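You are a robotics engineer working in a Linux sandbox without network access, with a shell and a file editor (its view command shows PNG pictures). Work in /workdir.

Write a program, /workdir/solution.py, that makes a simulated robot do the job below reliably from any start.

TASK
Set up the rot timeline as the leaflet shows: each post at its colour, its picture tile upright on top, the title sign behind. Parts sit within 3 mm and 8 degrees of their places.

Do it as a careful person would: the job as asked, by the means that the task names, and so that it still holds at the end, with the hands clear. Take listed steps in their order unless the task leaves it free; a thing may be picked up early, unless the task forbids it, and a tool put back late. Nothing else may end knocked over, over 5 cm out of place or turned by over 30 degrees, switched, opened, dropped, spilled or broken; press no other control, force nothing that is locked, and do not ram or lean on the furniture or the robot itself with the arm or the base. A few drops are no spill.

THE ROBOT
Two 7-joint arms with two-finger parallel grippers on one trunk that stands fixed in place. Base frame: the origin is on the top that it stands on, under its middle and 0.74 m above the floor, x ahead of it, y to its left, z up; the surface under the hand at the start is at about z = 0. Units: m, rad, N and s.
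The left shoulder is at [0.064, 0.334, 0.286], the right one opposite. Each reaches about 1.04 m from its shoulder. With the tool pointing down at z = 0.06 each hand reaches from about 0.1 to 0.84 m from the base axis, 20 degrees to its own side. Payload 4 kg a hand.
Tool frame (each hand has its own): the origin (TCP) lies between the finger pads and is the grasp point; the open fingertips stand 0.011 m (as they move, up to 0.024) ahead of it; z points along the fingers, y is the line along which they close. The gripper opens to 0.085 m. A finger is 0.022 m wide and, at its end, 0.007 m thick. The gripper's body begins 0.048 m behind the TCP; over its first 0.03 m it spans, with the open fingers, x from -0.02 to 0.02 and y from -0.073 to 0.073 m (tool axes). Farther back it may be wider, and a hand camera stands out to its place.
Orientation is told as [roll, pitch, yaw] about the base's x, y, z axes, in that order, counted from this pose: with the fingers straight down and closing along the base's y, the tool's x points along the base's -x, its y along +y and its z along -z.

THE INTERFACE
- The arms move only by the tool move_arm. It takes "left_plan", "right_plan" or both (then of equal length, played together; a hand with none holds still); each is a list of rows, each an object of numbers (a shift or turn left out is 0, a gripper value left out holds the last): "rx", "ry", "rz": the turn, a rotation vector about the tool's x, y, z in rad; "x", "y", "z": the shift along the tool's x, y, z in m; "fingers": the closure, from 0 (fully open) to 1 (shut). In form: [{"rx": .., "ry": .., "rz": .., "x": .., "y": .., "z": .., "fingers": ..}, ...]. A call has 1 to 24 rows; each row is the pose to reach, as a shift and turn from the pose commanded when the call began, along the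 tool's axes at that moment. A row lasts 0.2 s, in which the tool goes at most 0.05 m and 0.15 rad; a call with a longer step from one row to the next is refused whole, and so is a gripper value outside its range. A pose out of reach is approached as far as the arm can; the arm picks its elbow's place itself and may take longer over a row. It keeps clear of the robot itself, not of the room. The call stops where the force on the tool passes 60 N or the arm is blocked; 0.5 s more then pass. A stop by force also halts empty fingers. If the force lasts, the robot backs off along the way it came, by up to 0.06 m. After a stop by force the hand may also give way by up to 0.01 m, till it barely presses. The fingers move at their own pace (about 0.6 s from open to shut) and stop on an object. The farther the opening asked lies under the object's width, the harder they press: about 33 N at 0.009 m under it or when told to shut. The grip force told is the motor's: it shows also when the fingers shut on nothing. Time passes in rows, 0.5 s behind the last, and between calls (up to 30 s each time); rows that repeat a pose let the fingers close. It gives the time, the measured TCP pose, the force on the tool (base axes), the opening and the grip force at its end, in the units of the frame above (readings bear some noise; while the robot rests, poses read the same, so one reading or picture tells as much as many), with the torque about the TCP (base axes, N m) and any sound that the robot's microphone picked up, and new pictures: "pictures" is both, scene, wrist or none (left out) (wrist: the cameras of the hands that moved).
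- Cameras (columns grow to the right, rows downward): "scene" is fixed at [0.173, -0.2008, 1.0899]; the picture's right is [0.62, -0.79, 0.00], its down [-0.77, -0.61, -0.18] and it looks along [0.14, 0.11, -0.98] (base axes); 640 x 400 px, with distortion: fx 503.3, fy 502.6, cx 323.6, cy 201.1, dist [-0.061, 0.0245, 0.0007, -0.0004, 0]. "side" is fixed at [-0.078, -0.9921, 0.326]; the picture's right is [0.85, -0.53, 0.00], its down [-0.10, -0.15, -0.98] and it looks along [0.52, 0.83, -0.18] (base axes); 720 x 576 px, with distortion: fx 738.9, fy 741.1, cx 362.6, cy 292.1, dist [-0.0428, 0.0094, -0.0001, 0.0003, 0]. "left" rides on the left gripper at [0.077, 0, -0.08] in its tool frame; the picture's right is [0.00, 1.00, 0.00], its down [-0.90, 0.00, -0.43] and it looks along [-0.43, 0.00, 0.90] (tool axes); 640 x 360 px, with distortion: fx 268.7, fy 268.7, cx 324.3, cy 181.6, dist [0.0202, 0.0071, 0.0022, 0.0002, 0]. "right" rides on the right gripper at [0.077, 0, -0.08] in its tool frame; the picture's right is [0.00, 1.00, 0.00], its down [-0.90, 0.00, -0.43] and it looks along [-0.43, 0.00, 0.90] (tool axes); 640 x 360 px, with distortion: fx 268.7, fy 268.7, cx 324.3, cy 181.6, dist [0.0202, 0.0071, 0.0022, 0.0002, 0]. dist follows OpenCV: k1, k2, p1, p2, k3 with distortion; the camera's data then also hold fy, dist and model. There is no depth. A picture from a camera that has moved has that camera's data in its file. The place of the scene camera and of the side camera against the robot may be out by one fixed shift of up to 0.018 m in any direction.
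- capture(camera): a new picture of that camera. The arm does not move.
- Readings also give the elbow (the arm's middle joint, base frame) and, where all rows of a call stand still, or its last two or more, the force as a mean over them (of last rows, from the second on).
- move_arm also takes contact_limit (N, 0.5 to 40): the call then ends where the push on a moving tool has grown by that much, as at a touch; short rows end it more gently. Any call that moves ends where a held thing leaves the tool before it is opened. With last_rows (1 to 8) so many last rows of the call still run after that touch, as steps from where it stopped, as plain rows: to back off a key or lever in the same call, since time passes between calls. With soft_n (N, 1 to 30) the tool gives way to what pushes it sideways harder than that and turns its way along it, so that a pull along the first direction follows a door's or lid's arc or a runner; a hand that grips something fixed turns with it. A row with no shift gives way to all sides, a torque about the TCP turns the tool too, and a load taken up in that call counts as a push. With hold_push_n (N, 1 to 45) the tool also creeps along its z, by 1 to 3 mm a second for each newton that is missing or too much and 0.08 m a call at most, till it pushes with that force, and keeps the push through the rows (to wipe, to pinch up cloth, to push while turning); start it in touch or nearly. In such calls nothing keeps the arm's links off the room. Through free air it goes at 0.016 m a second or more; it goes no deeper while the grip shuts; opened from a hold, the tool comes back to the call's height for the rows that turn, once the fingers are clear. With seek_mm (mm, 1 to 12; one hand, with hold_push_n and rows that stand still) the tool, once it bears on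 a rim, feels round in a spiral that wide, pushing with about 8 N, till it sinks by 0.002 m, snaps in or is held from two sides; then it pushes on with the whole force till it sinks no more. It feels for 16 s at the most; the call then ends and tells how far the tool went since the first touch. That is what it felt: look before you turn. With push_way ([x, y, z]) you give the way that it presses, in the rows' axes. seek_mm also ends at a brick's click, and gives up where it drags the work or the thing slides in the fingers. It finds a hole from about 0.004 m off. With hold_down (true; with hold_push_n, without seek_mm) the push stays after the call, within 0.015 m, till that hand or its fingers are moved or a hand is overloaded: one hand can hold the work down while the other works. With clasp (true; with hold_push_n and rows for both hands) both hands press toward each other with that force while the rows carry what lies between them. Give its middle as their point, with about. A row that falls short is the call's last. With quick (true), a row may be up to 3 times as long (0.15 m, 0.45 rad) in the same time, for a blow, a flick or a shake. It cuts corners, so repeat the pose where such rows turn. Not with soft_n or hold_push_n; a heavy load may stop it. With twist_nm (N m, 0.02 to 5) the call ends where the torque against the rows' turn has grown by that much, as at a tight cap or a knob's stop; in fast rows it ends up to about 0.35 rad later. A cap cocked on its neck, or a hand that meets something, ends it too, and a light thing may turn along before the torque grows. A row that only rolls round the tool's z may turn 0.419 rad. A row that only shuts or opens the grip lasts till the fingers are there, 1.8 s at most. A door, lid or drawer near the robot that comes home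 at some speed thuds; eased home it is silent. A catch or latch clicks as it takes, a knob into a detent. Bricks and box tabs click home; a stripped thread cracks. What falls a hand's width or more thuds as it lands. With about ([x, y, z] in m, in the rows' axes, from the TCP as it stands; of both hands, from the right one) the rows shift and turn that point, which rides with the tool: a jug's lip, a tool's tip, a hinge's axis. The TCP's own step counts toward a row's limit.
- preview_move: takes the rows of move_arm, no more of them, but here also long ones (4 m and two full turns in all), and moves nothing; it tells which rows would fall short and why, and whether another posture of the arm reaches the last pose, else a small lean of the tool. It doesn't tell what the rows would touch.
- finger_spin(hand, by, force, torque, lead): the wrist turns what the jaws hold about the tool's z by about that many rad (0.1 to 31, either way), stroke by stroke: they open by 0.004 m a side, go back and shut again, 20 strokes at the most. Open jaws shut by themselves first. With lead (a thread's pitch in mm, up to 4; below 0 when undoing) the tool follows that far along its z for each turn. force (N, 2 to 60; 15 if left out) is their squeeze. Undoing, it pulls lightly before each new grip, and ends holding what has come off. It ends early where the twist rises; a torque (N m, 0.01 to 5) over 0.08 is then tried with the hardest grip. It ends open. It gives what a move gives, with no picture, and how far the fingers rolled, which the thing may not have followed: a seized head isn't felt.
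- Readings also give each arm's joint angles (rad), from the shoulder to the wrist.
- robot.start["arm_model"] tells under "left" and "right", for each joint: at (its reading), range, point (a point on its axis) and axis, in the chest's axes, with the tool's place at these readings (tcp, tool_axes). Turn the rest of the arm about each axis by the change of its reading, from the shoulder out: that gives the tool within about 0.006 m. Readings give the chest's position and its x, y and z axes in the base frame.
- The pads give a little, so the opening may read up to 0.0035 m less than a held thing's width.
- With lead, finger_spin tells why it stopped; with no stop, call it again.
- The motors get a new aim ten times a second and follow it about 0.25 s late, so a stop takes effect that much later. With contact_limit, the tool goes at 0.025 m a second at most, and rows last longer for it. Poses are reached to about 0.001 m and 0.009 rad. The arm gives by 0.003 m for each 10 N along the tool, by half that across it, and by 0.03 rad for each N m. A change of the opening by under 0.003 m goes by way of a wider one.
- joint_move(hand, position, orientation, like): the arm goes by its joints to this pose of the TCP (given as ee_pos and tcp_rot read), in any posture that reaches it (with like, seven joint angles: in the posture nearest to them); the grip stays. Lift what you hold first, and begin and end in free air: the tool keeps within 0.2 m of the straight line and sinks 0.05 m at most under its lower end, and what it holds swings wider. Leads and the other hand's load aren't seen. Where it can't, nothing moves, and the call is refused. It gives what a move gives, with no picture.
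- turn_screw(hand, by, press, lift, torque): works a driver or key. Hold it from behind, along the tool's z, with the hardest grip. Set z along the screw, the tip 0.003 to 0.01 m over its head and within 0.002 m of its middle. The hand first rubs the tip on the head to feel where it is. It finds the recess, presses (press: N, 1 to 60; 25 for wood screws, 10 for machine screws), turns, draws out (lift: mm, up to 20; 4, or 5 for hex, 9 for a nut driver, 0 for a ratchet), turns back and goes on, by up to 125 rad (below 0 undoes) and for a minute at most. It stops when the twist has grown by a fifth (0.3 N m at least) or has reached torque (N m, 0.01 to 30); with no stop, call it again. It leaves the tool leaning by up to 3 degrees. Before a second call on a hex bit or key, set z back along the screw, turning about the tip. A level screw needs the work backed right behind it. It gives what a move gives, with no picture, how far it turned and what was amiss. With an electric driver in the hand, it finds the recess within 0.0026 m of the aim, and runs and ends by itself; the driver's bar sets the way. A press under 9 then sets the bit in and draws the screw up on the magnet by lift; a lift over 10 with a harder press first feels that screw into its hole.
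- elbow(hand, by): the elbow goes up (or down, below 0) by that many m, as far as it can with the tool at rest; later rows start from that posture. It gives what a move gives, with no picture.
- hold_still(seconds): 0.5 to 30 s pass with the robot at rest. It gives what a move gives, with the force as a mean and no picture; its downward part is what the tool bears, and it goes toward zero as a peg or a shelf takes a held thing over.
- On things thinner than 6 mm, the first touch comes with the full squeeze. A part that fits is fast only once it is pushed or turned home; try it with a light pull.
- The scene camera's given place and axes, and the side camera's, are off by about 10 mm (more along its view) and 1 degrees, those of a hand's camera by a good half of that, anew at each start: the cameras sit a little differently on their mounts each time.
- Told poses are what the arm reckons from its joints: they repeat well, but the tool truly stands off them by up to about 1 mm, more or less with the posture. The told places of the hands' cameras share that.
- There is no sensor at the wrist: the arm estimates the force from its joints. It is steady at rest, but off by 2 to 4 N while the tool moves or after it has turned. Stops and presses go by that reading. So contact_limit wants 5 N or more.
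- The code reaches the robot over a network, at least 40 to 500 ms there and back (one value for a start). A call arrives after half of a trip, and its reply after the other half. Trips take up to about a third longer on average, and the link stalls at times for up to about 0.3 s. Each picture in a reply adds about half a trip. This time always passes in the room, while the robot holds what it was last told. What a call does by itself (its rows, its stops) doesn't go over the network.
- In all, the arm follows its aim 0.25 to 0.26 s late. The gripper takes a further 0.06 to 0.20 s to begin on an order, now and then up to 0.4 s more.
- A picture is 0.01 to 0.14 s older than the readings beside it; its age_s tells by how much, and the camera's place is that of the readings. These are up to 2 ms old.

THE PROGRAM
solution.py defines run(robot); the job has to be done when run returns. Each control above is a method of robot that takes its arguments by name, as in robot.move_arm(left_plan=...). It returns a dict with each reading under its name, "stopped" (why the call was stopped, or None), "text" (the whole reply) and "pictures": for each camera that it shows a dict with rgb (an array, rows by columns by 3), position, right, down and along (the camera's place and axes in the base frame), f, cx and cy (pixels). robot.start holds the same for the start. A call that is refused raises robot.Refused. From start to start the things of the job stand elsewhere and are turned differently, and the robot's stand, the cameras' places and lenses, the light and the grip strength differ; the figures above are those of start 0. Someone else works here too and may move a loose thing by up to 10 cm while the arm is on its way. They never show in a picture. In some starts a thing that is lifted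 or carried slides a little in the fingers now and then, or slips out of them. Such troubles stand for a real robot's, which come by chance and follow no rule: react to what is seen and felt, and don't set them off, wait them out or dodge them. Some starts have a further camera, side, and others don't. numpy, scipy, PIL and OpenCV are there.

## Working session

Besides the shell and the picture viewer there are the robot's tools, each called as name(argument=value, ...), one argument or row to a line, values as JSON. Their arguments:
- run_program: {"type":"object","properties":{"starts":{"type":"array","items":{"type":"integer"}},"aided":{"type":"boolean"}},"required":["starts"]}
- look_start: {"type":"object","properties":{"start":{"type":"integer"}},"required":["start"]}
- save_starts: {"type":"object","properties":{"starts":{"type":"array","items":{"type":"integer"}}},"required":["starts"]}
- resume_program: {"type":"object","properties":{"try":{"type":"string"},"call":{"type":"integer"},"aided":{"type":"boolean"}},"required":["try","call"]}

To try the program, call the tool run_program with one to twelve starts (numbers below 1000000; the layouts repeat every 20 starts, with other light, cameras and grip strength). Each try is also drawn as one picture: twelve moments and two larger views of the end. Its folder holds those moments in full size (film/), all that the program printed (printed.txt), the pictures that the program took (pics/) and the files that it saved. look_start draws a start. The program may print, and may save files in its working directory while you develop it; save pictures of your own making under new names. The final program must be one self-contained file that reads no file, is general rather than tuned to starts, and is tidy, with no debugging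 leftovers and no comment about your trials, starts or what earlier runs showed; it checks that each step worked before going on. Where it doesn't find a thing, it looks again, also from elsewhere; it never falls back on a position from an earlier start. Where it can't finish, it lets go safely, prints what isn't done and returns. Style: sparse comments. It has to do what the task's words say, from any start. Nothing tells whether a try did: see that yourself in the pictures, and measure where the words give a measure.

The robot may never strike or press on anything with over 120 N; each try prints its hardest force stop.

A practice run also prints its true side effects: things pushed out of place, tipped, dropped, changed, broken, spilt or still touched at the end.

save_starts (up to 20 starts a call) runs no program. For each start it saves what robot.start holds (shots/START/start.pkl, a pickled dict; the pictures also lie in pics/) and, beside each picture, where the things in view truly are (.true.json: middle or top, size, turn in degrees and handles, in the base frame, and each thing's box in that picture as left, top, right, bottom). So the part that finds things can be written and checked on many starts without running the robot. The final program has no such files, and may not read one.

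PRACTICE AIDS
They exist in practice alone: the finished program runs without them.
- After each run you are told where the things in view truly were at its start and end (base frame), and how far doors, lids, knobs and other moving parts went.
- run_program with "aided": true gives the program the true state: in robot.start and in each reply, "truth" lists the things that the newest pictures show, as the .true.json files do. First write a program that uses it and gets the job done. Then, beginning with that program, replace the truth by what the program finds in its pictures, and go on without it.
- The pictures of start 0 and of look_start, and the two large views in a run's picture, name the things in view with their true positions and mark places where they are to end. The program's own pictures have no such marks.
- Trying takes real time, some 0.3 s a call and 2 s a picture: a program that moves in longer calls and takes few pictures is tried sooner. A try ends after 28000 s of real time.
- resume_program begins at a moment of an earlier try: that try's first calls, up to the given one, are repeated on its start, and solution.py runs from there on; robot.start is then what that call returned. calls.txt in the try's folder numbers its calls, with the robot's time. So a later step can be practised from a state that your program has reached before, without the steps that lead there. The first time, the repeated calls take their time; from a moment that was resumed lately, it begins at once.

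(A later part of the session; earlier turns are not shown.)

```bash
cd /workdir; cat src/c_arm.py
```

```text
# ---------------------------------------------------------------- arms

DOWN = spun(y=np.pi)
CEILING = 245
OVERRUN = 90  # how far a hand goes on before it stops for a part that has slipped out


def pointing(yaw, x, y, z):
    return at(x, y, z) @ spun(z=yaw * DEG) @ DOWN


def raised(pose, z):
    return at(z=z - pose[2, 3]) @ pose


class Arm:
    def __init__(self, robot, side):
        self.robot, self.side, self.sign = robot, side, 1 if side == 'left' else -1
        self.shoulder = np.array([60, 330 * self.sign, 286])
        self.rest = self.mirrored(90, 290, 570, 220)
        self.mount, self.gains = np.eye(4), 1
        self.pose = self.held = self.grip = self.span = None
        self.read(robot.start)

    def mirrored(self, yaw, x, y, z):
        """A pose given for the left hand, as this hand would take it."""
        return pointing(yaw * self.sign, x, y * self.sign, z)

    def read(self, reply):
        before, turn = self.pose, Rotation.from_euler('xyz', reply[self.side + '_tcp_rot']).as_rotvec()
        self.pose = frame(1000 * np.array(reply[self.side + '_ee_pos']), turn) @ DOWN
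        self.width = 1000 * reply[self.side + '_opening']
        self.joints, self.force = reply[self.side + '_joint angles'], norm(reply[self.side + '_force'])
        self.elbow = 1000 * np.array(reply[self.side + '_elbow']) - self.shoulder
        if self.held:
            part = self.held
            part.pose = self.pose @ self.grip
            if self.width < 0.6 * self.span:
                self.held, part.lost = None, True
                back = (before - self.pose)[:3, 3]
                part.pose = at(*back * min(1, OVERRUN / (norm(back) + 1))) @ part.pose
                raise Trouble(f'the {part.name} slipped out')
        return reply

    def body(self):
        return hand_body(self.width, self.pose)

    def look(self):
        picture = self.robot.capture(camera=self.side)['pictures'][self.side]
        return View(picture, self.mount, self.body(), self.gains)

    def wrist(self, pose):
        return (pose @ at(z=-309.5))[:3, 3] - self.shoulder

    def attitude(self, pose):
        """The tool's lean from straight down, its yaw, and how far that turns the last joint from its middle."""
        axis = np.cross([0, 0, -1], pose[:3, 2])
        lean = axis / (norm(axis) + 1e-9) * np.arctan2(norm(axis), -pose[2, 2])
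        middle = np.pi + np.arctan2(*self.wrist(pose)[1::-1])
        twist = wrap(turn_of(frame(turn=-lean) @ pose @ DOWN)[2] - middle)
        return lean, middle + twist, twist

    def strain(self, pose):
        return abs(self.attitude(pose)[2] + 0.8 * self.sign)

    def bend(self, pose):
        """The angle between forearm and tool with the elbow up."""
        wrist = self.wrist(pose)
        out = wrist / norm(wrist)
        up = np.cross(np.cross(out, [0, 0, 1]), out)
        angle = np.arccos(np.clip((wrist @ wrist + 314 ** 2 - 421 ** 2) / (628 * norm(wrist)), -1, 1))
        return np.arccos((np.cos(angle) * out - np.sin(angle) * up / norm(up)) @ pose[:3, 2])

    def reaches(self, pose, spare=0):
        wrist = self.wrist(pose)
        return (245 + spare < norm(wrist) < 700 and wrist[0] > 70 + 3 * spare and self.bend(pose) < 2
                and abs(self.attitude(pose)[2]) < (150 - spare) * DEG)

    def lifted(self, pose, z):
        """The pose raised to a height, or as far towards it as the wrist bends."""
        steps = (raised(pose, height) for height in np.arange(z, pose[2, 3], -6))
        return next((step for step in steps if self.bend(step) < 2), pose)

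    def path(self, start, goal, step):
        (lean, yaw, _), (last_lean, last_yaw, _) = self.attitude(start), self.attitude(goal)
        swing = wrap(last_yaw - yaw) if abs(wrap(last_yaw - yaw)) < 0.3 else last_yaw - yaw
        way = goal[:3, 3] - start[:3, 3]
        count = int(max(norm(way) / step, (norm(last_lean - lean) + abs(swing)) / 0.13)) + 1
        t = np.arange(1, count + 1)[:, None] / count
        return (frame(start[:3, 3] + t * way, lean + t * (last_lean - lean))
                @ frame(0 * t * way, (yaw + t * swing) * [0, 0, 1]) @ DOWN)

    def play(self, rows, **options):
        return self.read(self.robot.move_arm(**{self.side + '_plan': rows}, **options))['stopped']

    def go(self, goal, step=35, touch=None, turning=True, **options):
        """Moves straight to a pose. With touch (N) it ends at a contact, and tells whether there was one."""
        if touch:
            options['contact_limit'] = touch
        for _ in range(6):
            steps = inv(self.pose) @ self.path(self.pose, goal, step)
            rows = np.c_[steps[:, :3, 3] / 1000, turn_of(steps) * turning][:24].tolist()
            stopped = self.play([dict(zip(('x', 'y', 'z', 'rx', 'ry', 'rz'), row)) for row in rows], **options)
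            if stopped and 'left the tool' in stopped:
                continue
            if stopped and touch:
                return True
            if stopped:
                raise Trouble(f'the {self.side} arm was stopped: {stopped}')
            if len(steps) <= 24:
                return False

    def move(self, goal):
        for attempt in range(4):
            off = inv(self.pose) @ goal
            if norm(off[:3, 3]) < 2.5 and norm(turn_of(off)) < 0.04:
                return
            if attempt and self.force > 13:
                raise Trouble(f'the {self.side} hand has met something')
            self.go(goal, 20 if self.held and self.held.kind == 'sign' else 35)
            self.raise_elbow()
        raise OutOfReach(f'the {self.side} arm falls short')

    def shift(self, way, step=20, touch=None):
        return self.go(at(*way) @ self.pose, step, touch, turning=False)

    def wipe(self, way, force):
        self.go(at(*way) @ self.pose, 3, turning=False, hold_push_n=force, push_way=(-self.pose[2, :3]).tolist())

    def open(self, width):
        self.play([{'fingers': 1 - min(width, 85) / 85}])

    def raise_elbow(self):
        aside = np.cross(self.wrist(self.pose), [0, 0, 1])
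        if abs(self.elbow @ aside) > 130 * norm(aside):
            self.read(self.robot.elbow(hand=self.side, by=0.3))

    def wound_up(self):
        return (np.abs(self.joints)[[0, 2, 4]] > [2.3, 1.6, 1.9]).any() or self.joints[5] < -0.8

    def unfold(self):
        """Brings the arm into its elbow-up posture, out on its own side."""
        x, y, z = self.pose[:3, 3]
        self.go(pointing(self.attitude(self.pose)[1] / DEG, x, y, np.clip(z, CEILING, 280)))
        self.shift((min(330 - x, 0), 0, 0), 35)
        for out in (330, 350, 330, 370, 330, 350):
            place = np.array([310, out * self.sign, CEILING])
            self.shift(place - self.pose[:3, 3], 35)
            self.read(self.robot.elbow(hand=self.side, by=0.3))
            with suppress(self.robot.Refused):
                self.read(self.robot.joint_move(
                    hand=self.side, position=(place / 1000).tolist(), orientation=[0, 0, self.sign * np.pi / 2],
                    like=[0, 0, 0, 2.2, 0, 0.94, np.pi / 2]))
                break
        self.go(raised(self.rest, CEILING))
        self.go(self.rest)
```

```bash
cd /workdir; sed -n 1,330p src/d_job.py
```

```text
# ---------------------------------------------------------------- the job

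LANE = 110
NUDGES = [(0, 0), (0, 0), (0, 0.8), (0, -0.8), (0.8, 0), (-0.8, 0), (0.8, 0.8), (-0.8, -0.8), (-0.8, 0.8), (0.8, -0.8),
          (0, 1.7), (0, -1.7), (1.7, 0), (-1.7, 0), (0, 2.6), (0, -2.6)]
SHOWS = 0.2  # the least rating of a part that is really there
TRIES = 8


def top_grips(part, aside=0):
    """Tool poses, in the part's frame, that hold its two faces from above."""
    height = part.tall + {'post': 2, 'tile': 1, 'sign': -26}[part.kind]
    return [pointing(yaw, 0, aside, height) for yaw in (90, 270)]


def other_grips(part):
    """(use, tool pose in the part's frame, width held) for a part that does not stand upright."""
    x, y, z = np.eye(3)

    def grip(point, way, closing, span, deep):
        for side in (closing, -closing):
            yield axes(np.cross(side, way), side, way, np.array(point) + way * (deep - fingertips(span))), span

    grips = []
    for s in (1, -1):
        if part.kind == 'tile':
            grips += [('pass', *g) for g in grip((0, 0, 20), s * x, y, 40, 1.2)]
            grips += [('lay', *g) for g in grip((0, 0, 20), s * x, z, 40, 1.2)]
            grips += [('lay', *g) for way in (y, z) for g in grip((0, 0, 20), s * way, x, 3, -4)]
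        if part.kind == 'post':
            for height in np.arange(part.tall - 38, 9, -14):
                grips += [('pass', *g) for g in grip((0, 0, height), s * x, y, 14, 5)]
                grips += [('lay', *g) for g in grip((0, 0, height), s * y, x, 14, 5)]
            grips += [('lay', *g) for g in grip((0, 0, part.tall - 8), s * x, y, 48, 5)]
            grips += [('lay', *g) for g in grip((0, 14 * s, part.tall - 8), -s * y, x, 14, 8)]
            grips += [('lay', *g) for g in grip((0, 0, 0), z, (x if s > 0 else y), 14, 20)]
    return grips


class Job:
    def __init__(self, robot):
        self.robot = robot
        self.left, self.right = self.arms = Arm(robot, 'left'), Arm(robot, 'right')
        self.active = self.right
        self.posts = [Part('post', i) for i in range(6)]
        self.tiles = [Part('tile', i) for i in range(6)]
        self.sign = Part('sign')
        self.parts = self.posts + self.tiles + [self.sign]
        self.base, self.board, self.leaflet = Body(BASE, None, BASE_MARKS), Body(TABLE + BOARD + CLEATS), Body(LEAFLET)
        self.fixtures = [self.board, self.base, self.leaflet, Body(MAST, at())]
        self.spotted, self.pattern, self.unsure, self.upset, self.stuck = None, None, [], False, False

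    # -------- what is where

    def known(self, left_out=None):
        return [p for p in self.parts if p.pose is not None and not p.lost and p is not left_out]

    def around(self, left_out=None):
        return [body for body in self.fixtures if body is not left_out] + self.known(left_out)

    def on_board(self, pose):
        return (inv(self.board.pose) @ pose)[:3, 3]

    def seat(self, part):
        if part.kind == 'post':
            return self.base.pose @ at(0, STATIONS[part.index], BASE_TOP - part.depth)
        if part.kind == 'sign':
            return self.base.pose @ at(*SIGN_SLOT, BASE_TOP - part.depth)
        post = self.posts[part.index]
        return self.facing(post.pose) @ at(z=post.tall - part.depth)

    def facing(self, pose):
        """Of a part's two like ways round, the one that agrees with the base."""
        return pose if pose[:3, 0] @ self.base.pose[:3, 0] > 0 else pose @ spun(z=np.pi)

    def sits(self, part, within):
        middle = at(z=part.tall / 2)
        off = inv(self.seat(part) @ middle) @ self.facing(part.pose) @ middle
        return norm(off[:3, 3]) < within and norm(turn_of(off)) < 7 * DEG

    def guesses(self, part, views, point, reach, apart):
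        """Likely poses of a loose part within reach of a point, with their scores."""
        others = self.known(part)
        label = Body([BASE_MARKS[6 + part.index]], self.base.pose)
        twins = [p for p in others if p.index == part.index or (p is self.sign and part.index == 5)]
        poses = np.concatenate([resting_poses(part, point, reach, self.fixtures[:2], 40000 + 600 * int(reach)),
                                resting_poses(part, point, reach, self.fixtures[:2] + others, 20000)])
        poses = poses[np.all([norm((poses - p.pose) @ [0, 0, p.tall / 2, 1], axis=1) > 12 for p in others], 0)]
        finds = Evidence(part, views, [label] + twins, others).guesses(poses, apart, 8)
        return [find for find in finds if min(part.gap(body, find[0])[0] for body in others + self.fixtures) > -6]

    # -------- moving clear of things

    def other(self, arm):
        return self.right if arm is self.left else self.left

    def clearance(self, arm, poses, width, bodies, sagging=False):
        hand = hand_body(width)
        gaps = [hand.gap(body, poses).min() for body in bodies]
        if arm.held:
            poses = at(z=-sagging * arm.held.slack) @ poses @ arm.grip
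            gaps += [arm.held.gap(body, poses).min() for body in bodies]
        return min(gaps)

    def leg(self, arm, start, end):
        """The two poses raised to the lowest height at which the way between them is clear, or None."""
        bodies = self.around(arm.held) + self.unsure + [self.other(arm).body()]
        for z in [*np.arange(max(start[2, 3], end[2, 3]), CEILING, 6), CEILING]:
            ends = arm.lifted(start, z), arm.lifted(end, z)
            if self.clearance(arm, np.r_[ends[:1], arm.path(*ends, 8)], arm.width, bodies, True) > 6:
                return ends

    def route(self, arm, goal, via=()):
        """Poses that lead to a goal by some points on the board, or else by the open lane; None if no way is clear."""
        def over(point, pose):
            return at(*((self.board.pose @ at(*point))[:3, 3] - pose[:3, 3])) @ pose

        for stops in ([over(point, goal) for point in via],
                      [over((LANE, self.on_board(pose)[1]), goal) for pose in (arm.pose, goal)],
                      [over((LANE, 0), pose) for pose in (arm.pose, goal)]):
            route = [arm.pose]
            for stop in stops + [goal]:
                route += self.leg(arm, route[-1], stop) or ()
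            if len(route) == 2 * len(stops) + 3:
                return route[1:] + [goal]

    def travel(self, arm, goal, via=()):
        route = self.route(arm, goal, via)
        if not route:
            raise Trouble(f'no clear way for the {arm.side} hand')
        for pose in route:
            arm.move(pose)

    def park(self, arm):
        def away():
            return norm((arm.pose - arm.rest)[:3, 3]) > 20

        if away() and not arm.wound_up():
            with suppress(Trouble):
                self.travel(arm, arm.rest)
        if away() or arm.wound_up():
            arm.unfold()

    def use(self, arm):
        self.park(self.other(arm))
        if arm.wound_up() and not arm.held:
            arm.unfold()
        self.active = arm
        return arm

    def arm_for(self, point):
        across = self.on_board(at(*point))[1]
        return self.active if abs(across) < 180 else self.left if across > 0 else self.right

    def watch(self, arm, point, yaw, distance, aside=(0, 0)):
        """A picture of a point from above, as near as the things round it allow."""
        self.use(arm)
        x, y, z = self.on_board(at(*point)) + [*aside, 0]
        wish = self.board.pose @ pointing(yaw * arm.sign, x, y, z) @ at(0.22 * distance - 77, 0, 80 - distance)
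        wish = raised(wish, min(wish[2, 3], CEILING))
        retreat = self.board.pose @ at(LANE, self.on_board(wish)[1], CEILING)
        for share in np.linspace(0, 1, 26):
            goal = at(*(share * (retreat - wish)[:3, 3])) @ wish
            twist = arm.attitude(goal)[2]
            goal = goal @ spun(z=twist - np.clip(twist, -2.3, 2.3))
            column = np.array([raised(goal, z) for z in np.linspace(goal[2, 3], CEILING, 6)])
            if arm.reaches(goal, 20) and self.clearance(arm, column, arm.width, self.around() + self.unsure) > 10:
                break
        with suppress(OutOfReach):
            self.travel(arm, goal)
        return arm.look()

    def circle(self, point, distance):
        """Pictures of a point from four sides."""
        arm, out = self.use(self.arm_for(point)), 0.5 * min(distance, 250)
        arm.open(10)
        return [self.watch(arm, point, yaw, distance, aside) for yaw, aside in
                ((90, (-out, 0)), (90, (out, 0)), (180, (0, out)), (180, (0, -out)))]

    # -------- getting to know the table

    def place_kit(self, pose):
        """Takes the board to be at this pose, with all that stands on it."""
        for part in self.parts:
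            if part.pose is not None:
                part.pose = pose @ inv(self.board.pose) @ part.pose
        self.base.pose = self.board.pose = pose

    def scene(self):
        return View(self.robot.capture(camera='scene')['pictures']['scene'])

    def find_base(self):
        scene = self.scene()
        score, pose = spot_base(scene, at(350), 400, range(-90, 91, 3), 4)
        if score > 0.6:
            self.spotted = spot_base(scene, pose, 10, range(-3, 4), 2)[1] @ BOARD_MIDDLE
            self.pattern = top_view(scene, self.spotted, BOARD_HALF, 3)
        for arm, y in ((self.left, 200), (self.left, 0), (self.right, 200)):
            if score > 0.6:
                break
            arm.go(arm.mirrored(180, 300, y, CEILING))
            score, pose = spot_base(arm.look(), at(300, y * arm.sign), 300, range(-90, 91, 3), 4)
            arm.go(arm.rest)
        if score <= 0.6:
            raise Trouble('the base is not to be seen')
        self.place_kit(pose)
        self.leaflet.pose = pose

    def follow_kit(self):
        """Looks whether the board has been moved, and measures it anew if so."""
        if self.spotted is None:
            return
        for arm in self.arms:
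            if not arm.held:
                self.park(arm)
        score, pose = spot(self.scene(), self.pattern, BOARD_HALF, 3, self.spotted, 120, range(-20, 21))
        before, move = self.board.pose, inv(self.spotted) @ pose
        if score < 0.42 or (norm(move[:3, 3]) < 5 and norm(turn_of(move)) < 0.5 * DEG):
            return
        self.place_kit(before @ BOARD_MIDDLE @ move @ inv(BOARD_MIDDLE))
        views = [self.watch(self.active, (self.base.pose @ at(0, y))[:3, 3], 90, 320, (-30, 0)) for y in (80, -80)]
        if align(views, self.base, self.known(), (4, 4, 0.1), (0.01, 0.01, 1.5)) > 0.5:
            self.spotted, before = pose, self.base.pose
        self.place_kit(before)

    def calibrate(self, arm):
        """Finds how the hand's camera sits, and the base's exact pose, from three sides."""
        for height in (170, 190, 210):
            views, sightings = [], []
            for yaw, x, y in ((90, 20, 110), (90, 20, -60), (180, 0, 0)):
                self.use(arm).move(self.board.pose @ arm.mirrored(yaw, x, y, height))
                view = arm.look()
                base = Body(BASE, spot_base(view, self.base.pose, 50, range(-5, 6), 2)[1], BASE_MARKS)
                align([view], base, [], (3, 3, 7), 1, (0, 0, BASE_TOP))
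                if align([view], base, [], 2, 0.5, (0, 0, BASE_TOP)) > 0.6:
                    views.append(view)
                    sightings.append(base.pose)
            if len(views) == 3:
                mount, pose, miss = hand_eye(views, sightings)
                if miss < 1:
                    views[2].pose = views[2].told @ mount
                    arm.mount, arm.gains = mount, arm.gains * balance(views[2], pose)
                    self.base.pose = self.board.pose = self.leaflet.pose = pose
                    return
        raise Trouble(f'the {arm.side} camera does not make out the base')

    def survey(self, arm, parts, sites, stops):
        """Tells which part stands at which site of a rack."""
        views = []
        for stop in stops:
            self.travel(self.use(arm), self.board.pose @ arm.mirrored(90, *stop))
            views.append(arm.look())
        sites = np.array([self.board.pose @ at(*site) for site in sites])
        poses = np.concatenate(sites[:, None] @ frame(RNG.normal(size=(60, 3)) * [1, 1, 0.5]))
        scores = np.array([[Evidence(part, [view]).rate(poses) for view in views] for part in parts])
        scores = scores.reshape(len(parts), len(views), len(sites), -1).max((1, 3))
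        for i, j in zip(*linear_sum_assignment(-scores)):
            parts[i].pose = sites[j]

    def begin(self):
        for arm in (self.right, self.left):
            arm.unfold()
            arm.open(18)
        self.find_base()
        self.calibrate(self.right)
        self.sign.pose = self.board.pose @ at(*SIGN_SITE)
        self.survey(self.right, self.tiles, TILE_SITES,
                    [(125, 300, 130), (125, 400, 130), (40, 400, 130), (40, 300, 130)])
        self.calibrate(self.left)
        self.survey(self.left, self.posts, POST_SITES, [(85, 300, 200), (85, 380, 200)])

    # -------- looking at a part

    def turn_upright(self, part, views):
        """Of the four ways that a tile can be turned in its plane, takes the one that its picture shows.
        False if it plainly shows another picture."""
        others = self.around(part)
        views = [v for v in views if abs(apply(inv(part.pose), v.pose[None, :3, 3])[0, 0]) > 30]
        if part.picture is None:
            if views and part.pose[2, 2] > 0.98:
                part.picture = tile_picture(views[0], part.pose, others)
            return True
        turns = [part.pose @ at(z=20) @ spun(x=k * np.pi / 2) @ at(z=-20) for k in range(4)]
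        scores = np.array([[likeness(part.picture, tile_picture(v, turn, others)) for v in views] for turn in turns])
        part.pose = turns[scores.sum(1).argmax()]
        return not scores.any() or scores.max() > 0.4

    def sight(self, part):
        """Measures an upright part where it is thought to be, from a second side if need be; False if not there."""
        before = part.pose = self.facing(part.pose)
        arm, side = self.arm_for(part.point(0)), -1 if self.on_board(before)[0] > 85 else 1
        distance, looks = {'post': (125, [[0], [40]]), 'tile': (125, [[65], [-65]]),
                           'sign': (170, [[60, -60], [90, -40]])}[part.kind]
        for asides in looks:
            views = [self.watch(arm, part.point(part.tall), 90, distance, (side * x, 0)) for x in asides]
            share = align(views, part, self.around(part), (1.5, 1.5, 1), (1, 2.5, 1), (0, 0, 5))
            rating = Evidence(part, views).rate(part.pose[None])[0]
            if share > 0.5 and share + rating > 0.85:
                if part.kind == 'tile' and not part.done:
                    self.turn_upright(part, views)
                if part.pose[2, 2] > 0.9:
                    return True
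            part.pose = before
        return False

    def examine(self, part, point):
        """Measures a part that lies near a point in any attitude; False if it is not there."""
        others, pivot = self.around(part), (0, 0, part.tall / 2)
        views, fits = self.circle(point, 120 + part.tall), []
        for part.pose, score in self.guesses(part, views, point, 15 + part.tall / 3, 20):
            if score > SHOWS:
                align(views, part, others, 2, 4, pivot)
                fits.append((align(views, part, others, 1, 2, pivot), score, part.pose))
        if not fits:
            return False
        share, _, pose = max(fits, key=lambda fit: fit[0] + fit[1] / 2)
        if share < 0.56:
            return False
        part.pose = levelled(pose, pivot)
        return part.kind != 'tile' or self.turn_upright(part, views)

    def search(self, part, last):
        for part.pose in (self.board.pose @ at(*SIGN_SITE), self.seat(part)) if part is self.sign else ():
            if self.sight(part):
                return True
        points = apply(self.board.pose, sheet([0, 130], np.arange(-375, 376, 150)).reshape(-1, 3))
        for point in [last, *points[np.argsort(norm(points - last, axis=1))]]:
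            point = np.r_[point[:2], 20]
```

```bash
cd /workdir; sed -n '331,$p' src/d_job.py
```

```text
            for pose, score in self.guesses(part, self.circle(point, 190 + part.tall), point, 110, 50)[:2]:
                if score > SHOWS and self.examine(part, (pose @ at(z=part.tall / 2))[:3, 3]):
                    return True

    def find(self, part):
        """Searches for a part, first where it was last known; the hands keep above all that it may take up."""
        part.lost = self.upset = True
        space = [block(70, 0, 420, 920, 0, BASE_TOP + part.tall)]
        if part.kind == 'tile':
            space += [block(0, y, 30, 60, 0, 16 + post.tall + part.tall) for y, post in zip(STATIONS, self.posts)]
        self.unsure = [Body(space, self.board.pose)]
        last = inv(self.board.pose) @ part.pose
        try:
            self.follow_kit()
            self.unsure[0].pose = self.board.pose
            part.lost = not self.search(part, part.point(part.tall / 2))
        finally:
            self.unsure = []
            if part.lost:
                part.pose = self.board.pose @ last
        if part.lost:
            raise Impasse(f'the {part.name} is not to be found')

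    def locate(self, part):
        if part.lost or part.pose[2, 2] < 0.98 or not self.sight(part):
            part.done = False
            self.find(part)

    # -------- handling

    def choose_grip(self, part):
        """The best way to take a part as it is now, if any: (arm, use, tool pose, grip, width held, opening)."""
        grips = [('place', grip, part.thick) for aside in (0, -13, 13) for grip in top_grips(part, aside)]
        grips += other_grips(part)
        choices = []
        for (use, grip, span), arm in itertools.product(grips, self.arms):
            swings = [(a, 0) for a in (10, -10, 20, -20, 40, -40) if use != 'place']
            leans = [(0, a) for a in (0.6, 1.3, 2.4) if use == 'place']
            for swing, lean in [(0, 0)] + leans + swings:
                tips = at(z=fingertips(span) - 3)
                turned = grip @ tips @ spun(y=swing * DEG) @ inv(tips) @ at(z=-abs(swing) / 8)
                tool = at(*part.point(0)) @ spun(y=lean * DEG) @ at(*-part.point(0)) @ part.pose @ turned
                slant = norm(arm.attitude(tool)[0]) / DEG
                good_for = 'lay' if swing else use
                if slant > 55 or not (arm.reaches(tool) and arm.reaches(tool @ at(z=-part.standoff))):
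                    continue
                missed = sum(norm((tool - miss)[:3, 3]) < 5 and abs(tool[:3, 1] @ miss[:3, 1]) > 0.9
                             for miss in part.misses)
                for spare in (16, 8):
                    way_in = tool @ frame(np.linspace(0, part.standoff, 6)[:, None] * [0, 0, -1])
                    ground = min(self.clearance(arm, way_in, span + spare + more, self.fixtures) for more in (0, 5))
                    room = self.clearance(arm, way_in, span + spare, self.known(part))
                    cost = ({'place': 0, 'pass': 60, 'lay': 150}[good_for] + slant + abs(swing) + 2 * lean
                            + 30 * (arm is not self.active) + 5 * arm.strain(tool) + abs(spare - 16 + 8 * (span == 40))
                            + 4 * max(0, 4 - room) + 20 * max(0, -ground) + 2 * abs(grip[1, 3])
                            + 60 * missed + RNG.uniform(0, 10) * part.failures)
                    if room > (0.5 if use == 'place' else part.berth()) and ground > -2:
                        choices.append((cost, arm, good_for, tool, inv(turned), span, span + spare))
        return choices and min(choices, key=lambda choice: choice[0])[1:]

    def seize(self, arm, part, tool, grip, span):
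        """Closes the fingers on a part and checks that they hold it."""
        arm.open(0)
        if abs(arm.width - span) > 1 + span / 10:
            arm.open(span + 16)
            raise Trouble(f'the grip on the {part.name} is not right')
        off = inv(arm.pose) @ tool
        arm.held, arm.span = part, span
        arm.grip = frame(off[:3, 3] * [1, 0, 1], turn_of(off) * [0, 1, 0]) @ grip

    def let_go(self, arm, spare=12):
        """Lets the part come to rest between slack fingers, then opens them and draws back."""
        part, arm.held = arm.held, None
        arm.open(arm.span + 3.2)
        self.robot.hold_still(seconds=1)
        arm.open(arm.span + spare)
        arm.shift(-part.standoff * arm.pose[:3, 2])

    def grasp(self, part, arm, tool, grip, span, opening):
        by_edges = part.kind == 'tile' and span == part.wide
        self.use(arm).open(opening)
        self.travel(arm, tool @ at(z=-part.standoff))
        for ahead, step in ((-10, 4), (-5, 3)) if by_edges else ((-3, 4), (0, 3)):
            if arm.go(tool @ at(z=ahead), step, touch=10):
                break
        else:
            if by_edges:
                arm.go(tool @ at(z=6), 1, touch=5, turning=False)
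        x, y, z = (inv(tool) @ arm.pose)[:3, 3]
        if norm([x, y, min(z, 0)]) > 4:
            raise Trouble(f'the hand met something on its way to the {part.name}')
        self.seize(arm, part, tool @ at(z=min(z, 1) * by_edges), grip, span)

    def lift(self, arm):
        """Lifts the held part out. The sign also feels its way aside, and goes higher if its foot still catches."""
        aside = 30 * np.sign(LANE - self.on_board(arm.pose)[0]) * self.board.pose[:3, 0]
        for _ in range(3):
            arm.shift((0, 0, 26), 8)
            above = arm.pose
            if arm.held is not self.sign or not arm.shift(aside, 3, touch=7):
                return
            arm.go(above)

    def drag(self, part):
        """Draws a part that no grip suits into the open, pressing on it with the shut fingertips."""
        middle, heights = part.point(part.tall / 2), apply(part.pose, part.corners())[..., 2]
        arm, others, choices = self.arm_for(middle), self.around(part), []
        room = Body([block(0, 0, 70, 70, 4, 60), block(0, 0, 200, 200, 60, 300)])
        half = np.ptp(part.boxes[-1], axis=0) / 2
        for heading in range(0, 360, 30):
            way = (self.board.pose @ spun(z=heading * DEG))[:3, 0]
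            slides = frame(np.outer([4, 10, 25, 50], way) + [0, 0, 2])
            if min(part.gap(body, slides @ part.pose).min() for body in others) < -1:
                continue
            end = at(*(middle + 50 * way)[:2], heights.min())
            merit = min(room.gap(body, end)[0] for body in others) - norm(self.on_board(end)[:2] - [LANE, 0]) / 10
            ahead, above = (half / (np.abs([way, (0, 0, 1)] @ part.pose[:3, :3]) + 1e-6)).min(1)
            for yaw, lean, out in itertools.product(range(0, 360, 45), (0, 15, 30), (0, min(ahead / 2 + 4, 12))):
                tips = frame(middle + out * way + [0, 0, above + 3], np.cross([0, 0, lean * DEG], way))
                tool = tips @ pointing(yaw, 0, 0, fingertips(0))
                sweep = np.r_[slides @ tool, tool @ frame(np.outer([0, 20, 40, 60], [0, 0, -1]))]
                if (all(map(arm.reaches, sweep)) and self.clearance(arm, sweep, 0, self.known(part)) > part.berth()
                        and self.clearance(arm, sweep, 0, self.fixtures) > -1):
                    cost = lean + out + 5 * arm.strain(tool) - 2 * merit + RNG.uniform(0, 4) * part.failures
                    choices.append((cost, tool, 50 * way))
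        if not choices:
            raise Impasse(f'the {part.name} is hemmed in')
        _, tool, way = min(choices, key=lambda choice: choice[0])
        self.use(arm).open(0)
        self.travel(arm, tool @ at(z=-45))
        arm.go(tool @ at(z=10), 2, touch=5)
        part.pose, part.lost = at(*way) @ part.pose, True
        arm.wipe(way, 6)
        arm.shift(-40 * arm.pose[:3, 2])

    def hand_over(self, giver):
        """Passes a part that was lifted lying down to the other hand, which takes it by its top."""
        part, taker = giver.held, self.other(giver)
        across = np.array([0, -giver.sign, 0])
        way, up = (across - [0, 0, 1]) / 2 ** 0.5, (across + [0, 0, 1]) / 2 ** 0.5
        own = inv(giver.grip)[:3, 2] * [1, 1, 0]
        own /= norm(own)
        pose = (self.board.pose @ axes(way, up, np.cross(way, up), (LANE + 20, 0, 120))
                @ inv(axes(own, (0, 0, 1), np.cross(own, (0, 0, 1)), (0, 0, part.tall))))
        self.travel(giver, pose @ inv(giver.grip))
        grip = min(top_grips(part), key=lambda g: abs(taker.attitude(part.pose @ g)[2]))
        tool = part.pose @ grip
        taker.open(part.thick + 16)
        self.travel(taker, tool @ at(z=-60))
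        giver.open(0)
        if taker.go(tool @ at(z=-4), 4, touch=8) or taker.go(tool, 3, touch=8):
            raise Trouble(f'the hands met while passing the {part.name}')
        self.seize(taker, part, tool, inv(grip), part.thick)
        self.let_go(giver, 14)
        giver.shift(-20 * giver.pose[:3, 2])
        return self.use(taker)

    def lay_down(self, arm):
        """Puts a part on the open board, as flat as the grip allows, for a better grip."""
        part = arm.held
        tool_way, face = inv(arm.grip)[:3, 2], np.array([1.0, 0, 0])
        face *= 1 if face @ tool_way > 0 else -1
        apart = np.arccos(np.clip(face @ tool_way, -1, 1))
        axis = np.cross(tool_way, face)
        down = Rotation.from_rotvec(axis / (norm(axis) + 1e-9) * min(apart, 40 * DEG)).apply(tool_way)
        tilted = frame(turn=Rotation.align_vectors([[0, 0, -1]], [down])[0].as_rotvec()) @ at(z=-part.tall / 2)
        choices = []
        for yaw, y in itertools.product(range(0, 360, 30), (0, 80, -80)):
            pose = self.board.pose @ at(LANE + 15, y) @ spun(z=yaw * DEG) @ tilted
            pose = at(z=BOARD_TOP + 12 - apply(pose, part.corners())[..., 2].min()) @ pose
            tool = pose @ inv(arm.grip)
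            leaves = arm.reaches(raised(tool @ at(z=-part.standoff), 180))
            if leaves and arm.reaches(tool) and self.clearance(arm, tool, arm.width, self.around(part)) > 4:
                choices.append((abs(y) / 100 + abs(pose[0, 2]) + arm.strain(tool) / 10, tool))
        for _, tool in sorted(choices, key=lambda choice: choice[0]):
            if self.route(arm, tool):
                with suppress(OutOfReach):
                    self.travel(arm, tool)
                break
        self.put_down(arm)

    def put_down(self, arm):
        part = arm.held
        arm.shift((0, 0, -3 - apply(part.pose, part.corners())[..., 2].min()), 2, touch=5)
        part.lost = True
        self.let_go(arm, 30)

    def carry(self, arm, hover):
        """Takes the held part over the open board to a pose, whichever way round is easier for the arm."""
        part = arm.held
        arm.grip = min((arm.grip, arm.grip @ spun(z=np.pi)), key=lambda grip: arm.strain(hover @ inv(grip)))
        tool = hover @ inv(arm.grip) @ at(x=-40 * (part.kind == 'tile'))
        here, there = self.on_board(arm.pose)[1], self.on_board(tool)[1]
        via = [(165, -130)] if part is self.sign else [(85 if abs(here) > 200 else LANE, here), (LANE, there)]
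        self.travel(arm, tool, via if abs(here - there) > 60 else ())

    def gauge(self, arm, sideways=False):
        """Measures how the held part has slid in the fingers, down or else sideways; returns the picture."""
        part, view, fits = arm.held, arm.look(), []
        for slide in range(0, 49 if sideways else 31, 12 if sideways else 10) if part is self.sign else [0]:
            part.pose = arm.pose @ (at(x=-slide) if sideways else at(z=slide)) @ arm.grip
            play = {'post': (0.4, 4), 'tile': (0.4, 0.3), 'sign': (3, 1) if sideways else (1.5, 2 + slide / 10)}
            share = align([view], part, [], (0.5, *play[part.kind]), (0.25, 0.3, 0.2), (0, 0, part.tall - 10))
            fits.append((share - slide / 400, part.pose))
        part.pose = max(fits, key=lambda fit: fit[0])[1]
        arm.grip = inv(arm.pose) @ part.pose
        return view

    def stand_sign(self, arm, anew=False):
        """Touches the board with the sign's foot, beside its slot, and takes the sign anew there if it has slid."""
        sign = self.sign
        self.carry(arm, raised(self.seat(sign) @ at(45), max(sign.pose[2, 3], BASE_TOP + 8)))
        arm.shift((0, 0, -20 - sign.pose[2, 3]), 1.5, touch=5)
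        arm.grip = inv(arm.pose) @ raised(sign.pose, BOARD_TOP)
        grip = min(top_grips(sign), key=lambda grip: arm.strain(sign.pose @ grip))
        tool = raised(arm.pose, BOARD_TOP + grip[2, 3])
        anew = anew or arm.pose[2, 3] > tool[2, 3] + 3
        if anew:
            arm.open(arm.span + 3.2)
            arm.go(tool, 3, touch=10)
            self.seize(arm, sign, tool, inv(grip), arm.span)
        arm.shift((0, 0, 31))
        if anew:
            self.gauge(arm, sideways=True)

    def aim(self, arm):
        """Brings the held part near its seat and measures both there; False if the seat is not seen."""
        part = arm.held
        self.carry(arm, self.seat(part) @ (at(24, 0, part.depth + 9) if part is self.sign else at(z=part.depth + 26)))
        view = self.gauge(arm)
        if part.kind == 'tile':
            holder = self.posts[part.index]
            mark = Part('post', part.index)
            shift, turn, pivot = (1, 1, 0.5), (0.3, 0.3, 1.5), (0, 0, holder.tall)
        else:
            holder = self.base
            mark = Body(BASE, None, BASE_MARKS[-1:] if part is self.sign else BASE_MARKS)
            shift, turn, pivot = (1.5, 1.5, 0.6), (0.1, 0.1, 0.3), (0, self.on_board(part.pose)[1], BASE_TOP)
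        mark.pose = holder.pose
        share = align([view], mark, self.around(holder), shift, turn, pivot)
        if share > 0.6:
            holder.pose = mark.pose
        return share > 0.45

    def lower(self, arm, rim, depth):
        """Lowers the held part until it touches; tells how far its foot then is under the rim."""
        part = arm.held
        for height, step in ((8, 4), (4, 4), (-depth - 4, 1.5)):
            if arm.go(rim @ at(z=height) @ inv(arm.grip), step, touch=6, turning=height > 0):
                break
        return rim[2, 3] - part.pose[2, 3]

    def sink(self, arm, seat, depth):
        """Sets the held part into an opening, feeling round for it if need be, and lets go; False if it won't go in."""
        part = arm.held
        rim = frame((seat @ at(z=depth))[:3, 3], turn_of(seat) * [0, 0, 1])
        self.travel(arm, rim @ at(z=9 + part.slack) @ inv(arm.grip))
        for attempt, (x, y) in enumerate(NUDGES):
            sunk = self.lower(arm, rim @ at(x, y), depth)
            if sunk > (9 if part is self.sign else 3.5):
                if sunk < depth - 1.5:
                    arm.shift((0, 0, sunk - depth - 3), 1.5, touch=10)
                part.pose = raised(part.pose, seat[2, 3])
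                self.let_go(arm)
                return True
            slid = part is self.sign and abs(sunk) > 3.5
            arm.shift((0, 0, 20 if slid or attempt == 0 else 12))
            if slid:
                break
            if attempt == 0:
                # A touch beside the opening tells how far the part has slid in the fingers.
                arm.shift(-(4.5 if part.kind == 'tile' else 8) * rim[:3, 0])
                arm.shift((0, 0, -24), 1.5, touch=7)
                arm.grip = inv(arm.pose) @ raised(part.pose, rim[2, 3])
                arm.shift((0, 0, 12))
        return False

    def insert(self, arm):
        part = arm.held
        for attempt in range(4 if part is self.sign else 2):
            if part is self.sign:
                self.stand_sign(arm, anew=attempt > 0)
            if self.aim(arm) and self.sink(arm, self.seat(part), part.depth):
                return
            self.follow_kit()
        if part.kind == 'tile':
            self.posts[part.index].done = False
        raise Trouble(f'the {part.name} does not go in')

    def put_back(self, arm):
        """Frees the hand: the sign goes back into its rack, anything else onto the board."""
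        site = self.board.pose @ at(*SIGN_SITE)
        for _ in range(2):
            if arm.held is self.sign:
                self.stand_sign(self.use(arm))
                self.carry(arm, site @ at(z=27))
                self.sink(arm, site, SIGN_RACK_TOP - SIGN_SITE[2])
        if arm.held:
            arm.shift((0, 0, np.clip(CEILING - arm.pose[2, 3], 0, 15)))
            self.lay_down(self.use(arm))

    def withdraw(self):
        """After a step that failed, draws the hands back and puts down what they hold."""
        if not self.stuck:
            return
        for arm in sorted(self.arms, key=lambda arm: arm.held is not None):
            if arm.held:
                self.put_back(arm)
            elif arm.pose[2, 3] < 190:
                arm.shift(-50 * arm.pose[:3, 2])
        self.stuck = False

    def bring(self, part):
        """Takes a part one step nearer to sitting in its seat."""
        choice = len(part.misses) < 3 and self.choose_grip(part)
        if not choice and (part is self.sign or not part.put_off):
            raise Impasse(f'no grip on the {part.name} is free')
        if not choice:
            part.misses = []
            self.drag(part)
            return
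        arm, use, *how = choice
        part.misses.append(how[0])
        seated = use == 'place' and norm((part.pose - self.seat(part))[:3, 3]) < 2.5
        self.grasp(part, arm, *how)
        if seated:
            arm.go(raised(self.seat(part), part.pose[2, 3]) @ inv(arm.grip), 1)
        else:
            self.lift(arm)
        part.misses = []
        if seated:
            self.let_go(arm)
        elif use == 'lay':
            self.lay_down(arm)
        else:
            self.insert(self.hand_over(arm) if use == 'pass' else arm)

    def set_up(self, part):
        """Brings a part to its seat and sees that it sits there; of a part that is done, sees that it still stands."""
        for tries_left in range(TRIES, -1, -1):
            try:
                self.withdraw()
                self.locate(part)
                if part.kind == 'tile' and not self.posts[part.index].done:
                    return
                # The tall sign can lean far in its slot, so it is worth setting straight more often.
                within = 1.9 if part is self.sign and tries_left > 1 else 2.5
                part.done = self.sits(part, within + 0.7 * part.done)
                if part.done or not tries_left or part.failures > 2 * TRIES:
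                    return
                self.bring(part)
            except (Trouble, self.robot.Refused) as trouble:
                print(trouble)
                self.stuck = self.upset = True
                part.failures += 1
                if isinstance(trouble, Impasse):
                    part.put_off += 1
                    return

    def build(self):
        """Sets up the posts, the tiles and the sign in turn. Looks over what stands after an upset and at the end."""
        for _ in range(9):
            groups = [[part for part in group if not part.done] for group in (self.posts, self.tiles, [self.sign])]
            self.upset = sum(groups, []) == [self.sign]
            for part in next(filter(None, groups), []):
                self.set_up(part)
            for part in self.parts if self.upset else []:
                if part.done and not (part.kind == 'post' and self.tiles[part.index].done):
                    self.set_up(part)

    def finish(self):
        for _ in range(3):
            try:
                self.withdraw()
                for arm in self.arms:
                    self.park(arm)
                return
            except (Trouble, self.robot.Refused) as trouble:
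                print(trouble)
                self.stuck = True
        for arm in self.arms:
            if arm.held:
                self.put_down(arm)


def run(robot):
    job = Job(robot)
    try:
        job.begin()
        job.build()
    except (Trouble, robot.Refused) as trouble:
        print(trouble)
    job.finish()
    missing = [part.name for part in job.parts if not part.done]
    print('not done: ' + ', '.join(missing) if missing else 'the timeline is set up')
```

```bash
cd /workdir; cat dev/exp_slide.py; cat dev/harness.py; cat dev/t20.py; cat dev/ed.py; cat dev/build.sh; ls runs | tail -20
```

```text
# the sign alone, with a forced slide at another point each time
_SL={}
_play2=Arm.play
def _slide_play(arm,rows,**o):
    f=sys._getframe(1); names=[]
    while f: names.append(f.f_code.co_name); f=f.f_back
    if arm.held and _SL and 'x' in rows[0] and all(n in names for n in _SL['in']) and not any(n in names for n in _SL.get('not',())):
        _SL['skip']-=1
        if _SL['skip']<0:
            k=_SL['row']; late=_SL.get('late'); n=_SL.get('n',2); _p('FORCED',dict(_SL),len(rows)); _SL.clear()
            if k<0:
                r=_play2(arm,rows,**o); _play2(arm,[{'fingers':1-6.4/85}]); _play2(arm,[{'fingers':1}]); return r
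            if late:
                _play2(arm,[dict(x=0,y=0,z=-0.012)]); _play2(arm,[{'fingers':1-6.4/85}]); _play2(arm,[{'fingers':1}]); return _play2(arm,[dict(x=0,y=0,z=-0.014)])
            if k==0:
                _play2(arm,[{'fingers':1-6.4/85}]); _play2(arm,[{'fingers':1}]); return _play2(arm,rows,**o)
            return _play2(arm,[dict(r,fingers=1-6.4/85 if k<=i<k+n else 1) for i,r in enumerate(rows)],**o)
    return _play2(arm,rows,**o)
Arm.play=_slide_play
def experiment(robot):
    job=Job(robot); job.begin(); s=job.sign
    plans=[{'in':['stand_sign','carry'],'skip':1,'row':6,'n':1},
           {'in':['lift'],'skip':0,'row':0,'late':1},
           {'in':['stand_sign','carry'],'skip':0,'row':1,'n':1},
           {'in':['stand_sign','carry'],'skip':1,'row':2,'n':1},
           {'in':['aim','carry'],'skip':0,'row':-1},
           {'in':['sink','travel'],'skip':0,'row':0},
           {'in':['sink','lower'],'skip':0,'row':0},
           {}]
    for k,plan in enumerate(plans):
        _SL.clear(); _SL.update(plan); s.done=False; s.failures=0
        job.set_up(s)
        t=robot.truth['title sign']; _p('RESULT',k,s.done,np.array(t['centre'])*1000-job.seat(s)[:3,3],t['tilt']); print(k,s.done,(np.array(t['centre'])*1000-job.seat(s)[:3,3]).round(1),t['tilt'])
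        if not s.done or k==len(plans)-1: break
        _SL.clear(); arm,use,*how=job.choose_grip(s); job.grasp(s,arm,*how); job.lift(arm); job.put_back(arm); s.done=False; s.lost=k==1
    job.finish()


# ================================================================ DEV HARNESS (not part of the solution)
import pickle, time, traceback, sys
np.set_printoptions(precision=2, suppress=True, linewidth=200)
_TIL=['apple core','carton','shirt','tin can','bottle','cracked cup']
class _Rec:
    def __init__(s,robot):
        s.r=robot; s.Refused=robot.Refused; s.start=robot.start; s.f=open('log.pkl','wb'); s.n=0; s.truth={}; s.t=0; s.keep('start',{},robot.start)
    def keep(s,name,kw,r):
        d=dict(r); d['pictures']={k:{**p,'rgb':cv2.imencode('.webp',np.ascontiguousarray(p['rgb']),[cv2.IMWRITE_WEBP_QUALITY,101])[1]} for k,p in (r.get('pictures') or {}).items()}
        pickle.dump((name,kw,d),s.f); s.f.flush(); s.note(r)
    def note(s,r):
        s.t=r.get('time_s',s.t)
        if r.get('pictures'): s.truth={t['name']:t for t in r.get('truth') or []}
    def __getattr__(s,name):
        def call(**kw):
            if s.n>_MAXCALLS: raise SystemError('dev call limit')
            if name in('elbow','joint_move'): _p('      ',name,kw['hand'])
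            r=getattr(s.r,name)(**kw); s.n+=1; s.keep(name,kw,r); return r
        return call
_R=None; _MAXCALLS=1500
_DBG=None
def _p(*a): print(f'[{_R.n} {_R.t:.0f}]',*a,file=_DBG,flush=True)
def tname_(part): return _TIL[part.index]+' tile' if part.kind=='tile' else part.name
def _true(part):
    t=_R.truth.get(_TIL[part.index]+' tile' if part.kind=='tile' else part.name)
    return t and f"true d={np.array(t['centre'])*1000-part.point(part.tall/2)} yaw {t.get('yaw')} tilt {t.get('tilt')}"
def _wrap(owner,name,after=None,before=None):
    f=getattr(owner,name) if owner else globals()[name]
    def g(*a,**k):
        b=before and before(*a,**k); r=f(*a,**k)
        if after: after(r,b,*a,**k)
        return r
    setattr(owner,name,g) if owner else globals().__setitem__(name,g)
def _al(r,b,views,body,others,shift,turn,pivot=(0,0,0)):
    D=inv(b@at(*pivot))@body.pose@at(*pivot)
    _p('   align',getattr(body,'name','base'),f'q {r:.2f}',D[:3,3],turn_of(D)/DEG,_true(body) if isinstance(body,Part) else '')
_wrap(None,'align',_al,lambda v,b,*a,**k:b.pose.copy())
def _go(r,b,arm,goal,step=35,touch=None,turning=True,**o):
    e=arm.pose[:3,3]-goal[:3,3]; a=turn_of(arm.pose@inv(goal))*1000
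    _p('      go',arm.side[0],goal[:3,3].round(1),'err',e.round(1),a.round(0),'touch' if r else '','q',np.array(arm.joints).round(1),'w',round(arm.width,1))
_wrap(Arm,'go',_go)
_wrap(Arm,'open',lambda r,b,arm,w:_p('      open',arm.side[0],w,'->',round(arm.width,1)))
_wrap(None,'hand_eye',lambda r,b,*a:_p('mount',r[0][:3,3],turn_of(r[0])/DEG,'base',r[1][:2,3],round(turn_of(r[1])[2]/DEG,2),'rms',round(r[2],2)))
_wrap(None,'spot',lambda r,b,*a:_p('   spot',round(r[0],2),r[1][:2,3]))
_wrap(None,'linear_sum_assignment',lambda r,b,a:_p('survey',r[1],'\n',-a))
_wrap(Evidence,'guesses',lambda r,b,e,*a:[_p('   guess',round(sc,2),(P@at(z=e.part.tall/2))[:3,3].round(),'up',P[:3,2],'n',P[:3,0]) for P,sc in r])
_wrap(Evidence,'rate',lambda r,b,e,poses,*a:len(poses)==1 and _p('   rate',r))
_wrap(None,'likeness',lambda r,b,*a:_p('   likeness',round(float(r),2)))
_wrap(Job,'choose_grip',lambda r,b,*a:r and _p('grip',r[0].side,r[1],r[2][:3,3],r[2][:3,2],r[4:]))
for _n in 'stand_sign set_up bring drag sight find examine hand_over lay_down insert put_back follow_kit'.split():
    _wrap(Job,_n,(lambda n:lambda r,b,*a,**k:n in('sight','examine','set_up') and _p(n,'->',r))(_n),(lambda n:lambda j,*a,**k:_p('==',n,*[getattr(x,'name',getattr(x,'side','')) for x in a],n=='insert' and a[0].held.name or ''))(_n))
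_wrap(Job,'lower',lambda r,b,*a:_p('sunk',round(r,1)))
_wrap(Job,'sits',lambda r,b,j,p,*w:_R.truth and tname_(p) in _R.truth and sys._getframe(2).f_code.co_name=='set_up' and _p('sits',r,(inv(j.seat(p))@j.facing(p.pose)@at(z=p.tall/2))[:3,3]-[0,0,p.tall/2]))
def _sc(r,b,j,arm):
    s,P=spot(j.scene(),j.pattern,BOARD_HALF,3,j.spotted,120,range(-20,21)); _p('   scenecheck',round(s,2),(inv(j.spotted)@P)[:2,3].round())
_SCENE=False
_wrap(Job,'aim',lambda *a:_SCENE and _sc(*a))
_T0=Trouble.__init__
def _ti(s,m): _T0(s,m); _p('TROUBLE',m)
Trouble.__init__=_ti
_DROPS={}; _SEED=0
_play=Arm.play
def _drop_play(arm,rows,**o):
    part=arm.held; plan=part and _DROPS.get(part.name)
    if not plan or 'x' not in rows[0] or o: return _play(arm,rows,**o)
    far=[1000*norm([r['x'],r['y'],r['z']]) for r in rows]
    if far[-1]<plan[0]: plan[0]-=far[-1]; return _play(arm,rows,**o)
    k=max(0,next(i for i,f in enumerate(far) if f>=plan[0])-2); plan.pop(0); grip=arm.grip; p0=arm.pose; arm.held=None; part.lost=True
    _play(arm,[dict(r,fingers=1-(arm.span+6)/85) if i>=k else r for i,r in enumerate(rows[:k+4])]); part.pose=p0@at(*[1000*rows[min(k+2,len(rows)-1)][c] for c in 'xyz'])@grip; arm.open(0)
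    raise Trouble(f'the {part.name} was dropped on purpose')
Arm.play=_drop_play
def _rng(robot): return np.random.default_rng(int(robot.start['pictures']['scene']['rgb'].astype(int).sum())+_SEED)
_run=run
def run(robot):
    global _R,_DBG
    off=type(robot).__name__ in('Fake','Replay'); _DBG=robot.out if off else open('debug.txt','w')
    _R=robot if off else _Rec(robot); t=time.process_time()
    try: globals().get('experiment',_run)(_R)
    except Exception: print(traceback.format_exc()[-500:])
    print('cpu',round(time.process_time()-t),'calls',_R.n,'time',_R.t)
from logs import *
def cases(runs):
    for run in runs:
        G=Log(run)
        for m in re.finditer(r'\[(\d+) \d+\] SIDE (\S+) true d=\[(.*?)\]',G.txt):
            i=int(m[1]); v=G.view(i); c=np.array(G.truth(i)['title sign']['centre'])*1000
            yield run,i,int(m[2]),v,c,G
if __name__=='__main__':
    ims=[]
    for run,i,aside,v,c,G in cases(['023_start11','023_start4','023_start202']):
        s=Part('sign'); tool=v.hand.pose
        grip=inv(min(top_grips(s),key=lambda g:-(tool@inv(g))[0,0]))
        out=[]
        for a in range(-24,65,8):
            s.pose=tool@at(x=-a)@grip
            q=align([v],s,[],(0.5,3,1),(0.25,0.3,0.2),(0,0,125))
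            out.append((q,s.point(67.5)-c))
        k=np.argmax([o[0] for o in out])
        print(run,aside,' '.join(f'{q:.2f}' + ('*' if norm(d)<2.5 else ' ') for q,d in out),out[k][1])
        if run=='023_start4': ims.append(np.clip(v.image[:,244:404],0,255).astype(np.uint8))
    save([cv2.resize(i,None,fx=1.5,fy=1.5) for i in ims],6)
def sub(f,a,b,n=1):
    s=open(f).read(); assert s.count(a)>=1,(f,a); open(f,'w').write(s.replace(a,b,n))
def between(f,a,b,new):
    s=open(f).read(); i=s.index(a); j=s.index(b,i) if b else len(s); open(f,'w').write(s[:i]+new+s[j:])
A,B,C,D=['/workdir/src/'+n for n in('a_geom.py','b_vision.py','c_arm.py','d_job.py')]
H='/workdir/dev/harness.py'
#!/bin/bash
# build.sh            -> clean solution ; build.sh dev [exp.py] -> with harness
cd /workdir; cat src/*.py > solution.py
if [ "$1" = dev ]; then cat dev/harness.py $2 >> solution.py; fi
python3 -c "import ast;ast.parse(open('/workdir/solution.py').read())"; wc -l solution.py
020_start219
021_start201
021_start202
022_start202
023_start11
023_start202
023_start4
024_start11
024_start202
024_start4
025_start11
025_start202
025_start4
026_start11
026_start202
026_start4
027_start10
027_start17
027_start202
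027_start4
```

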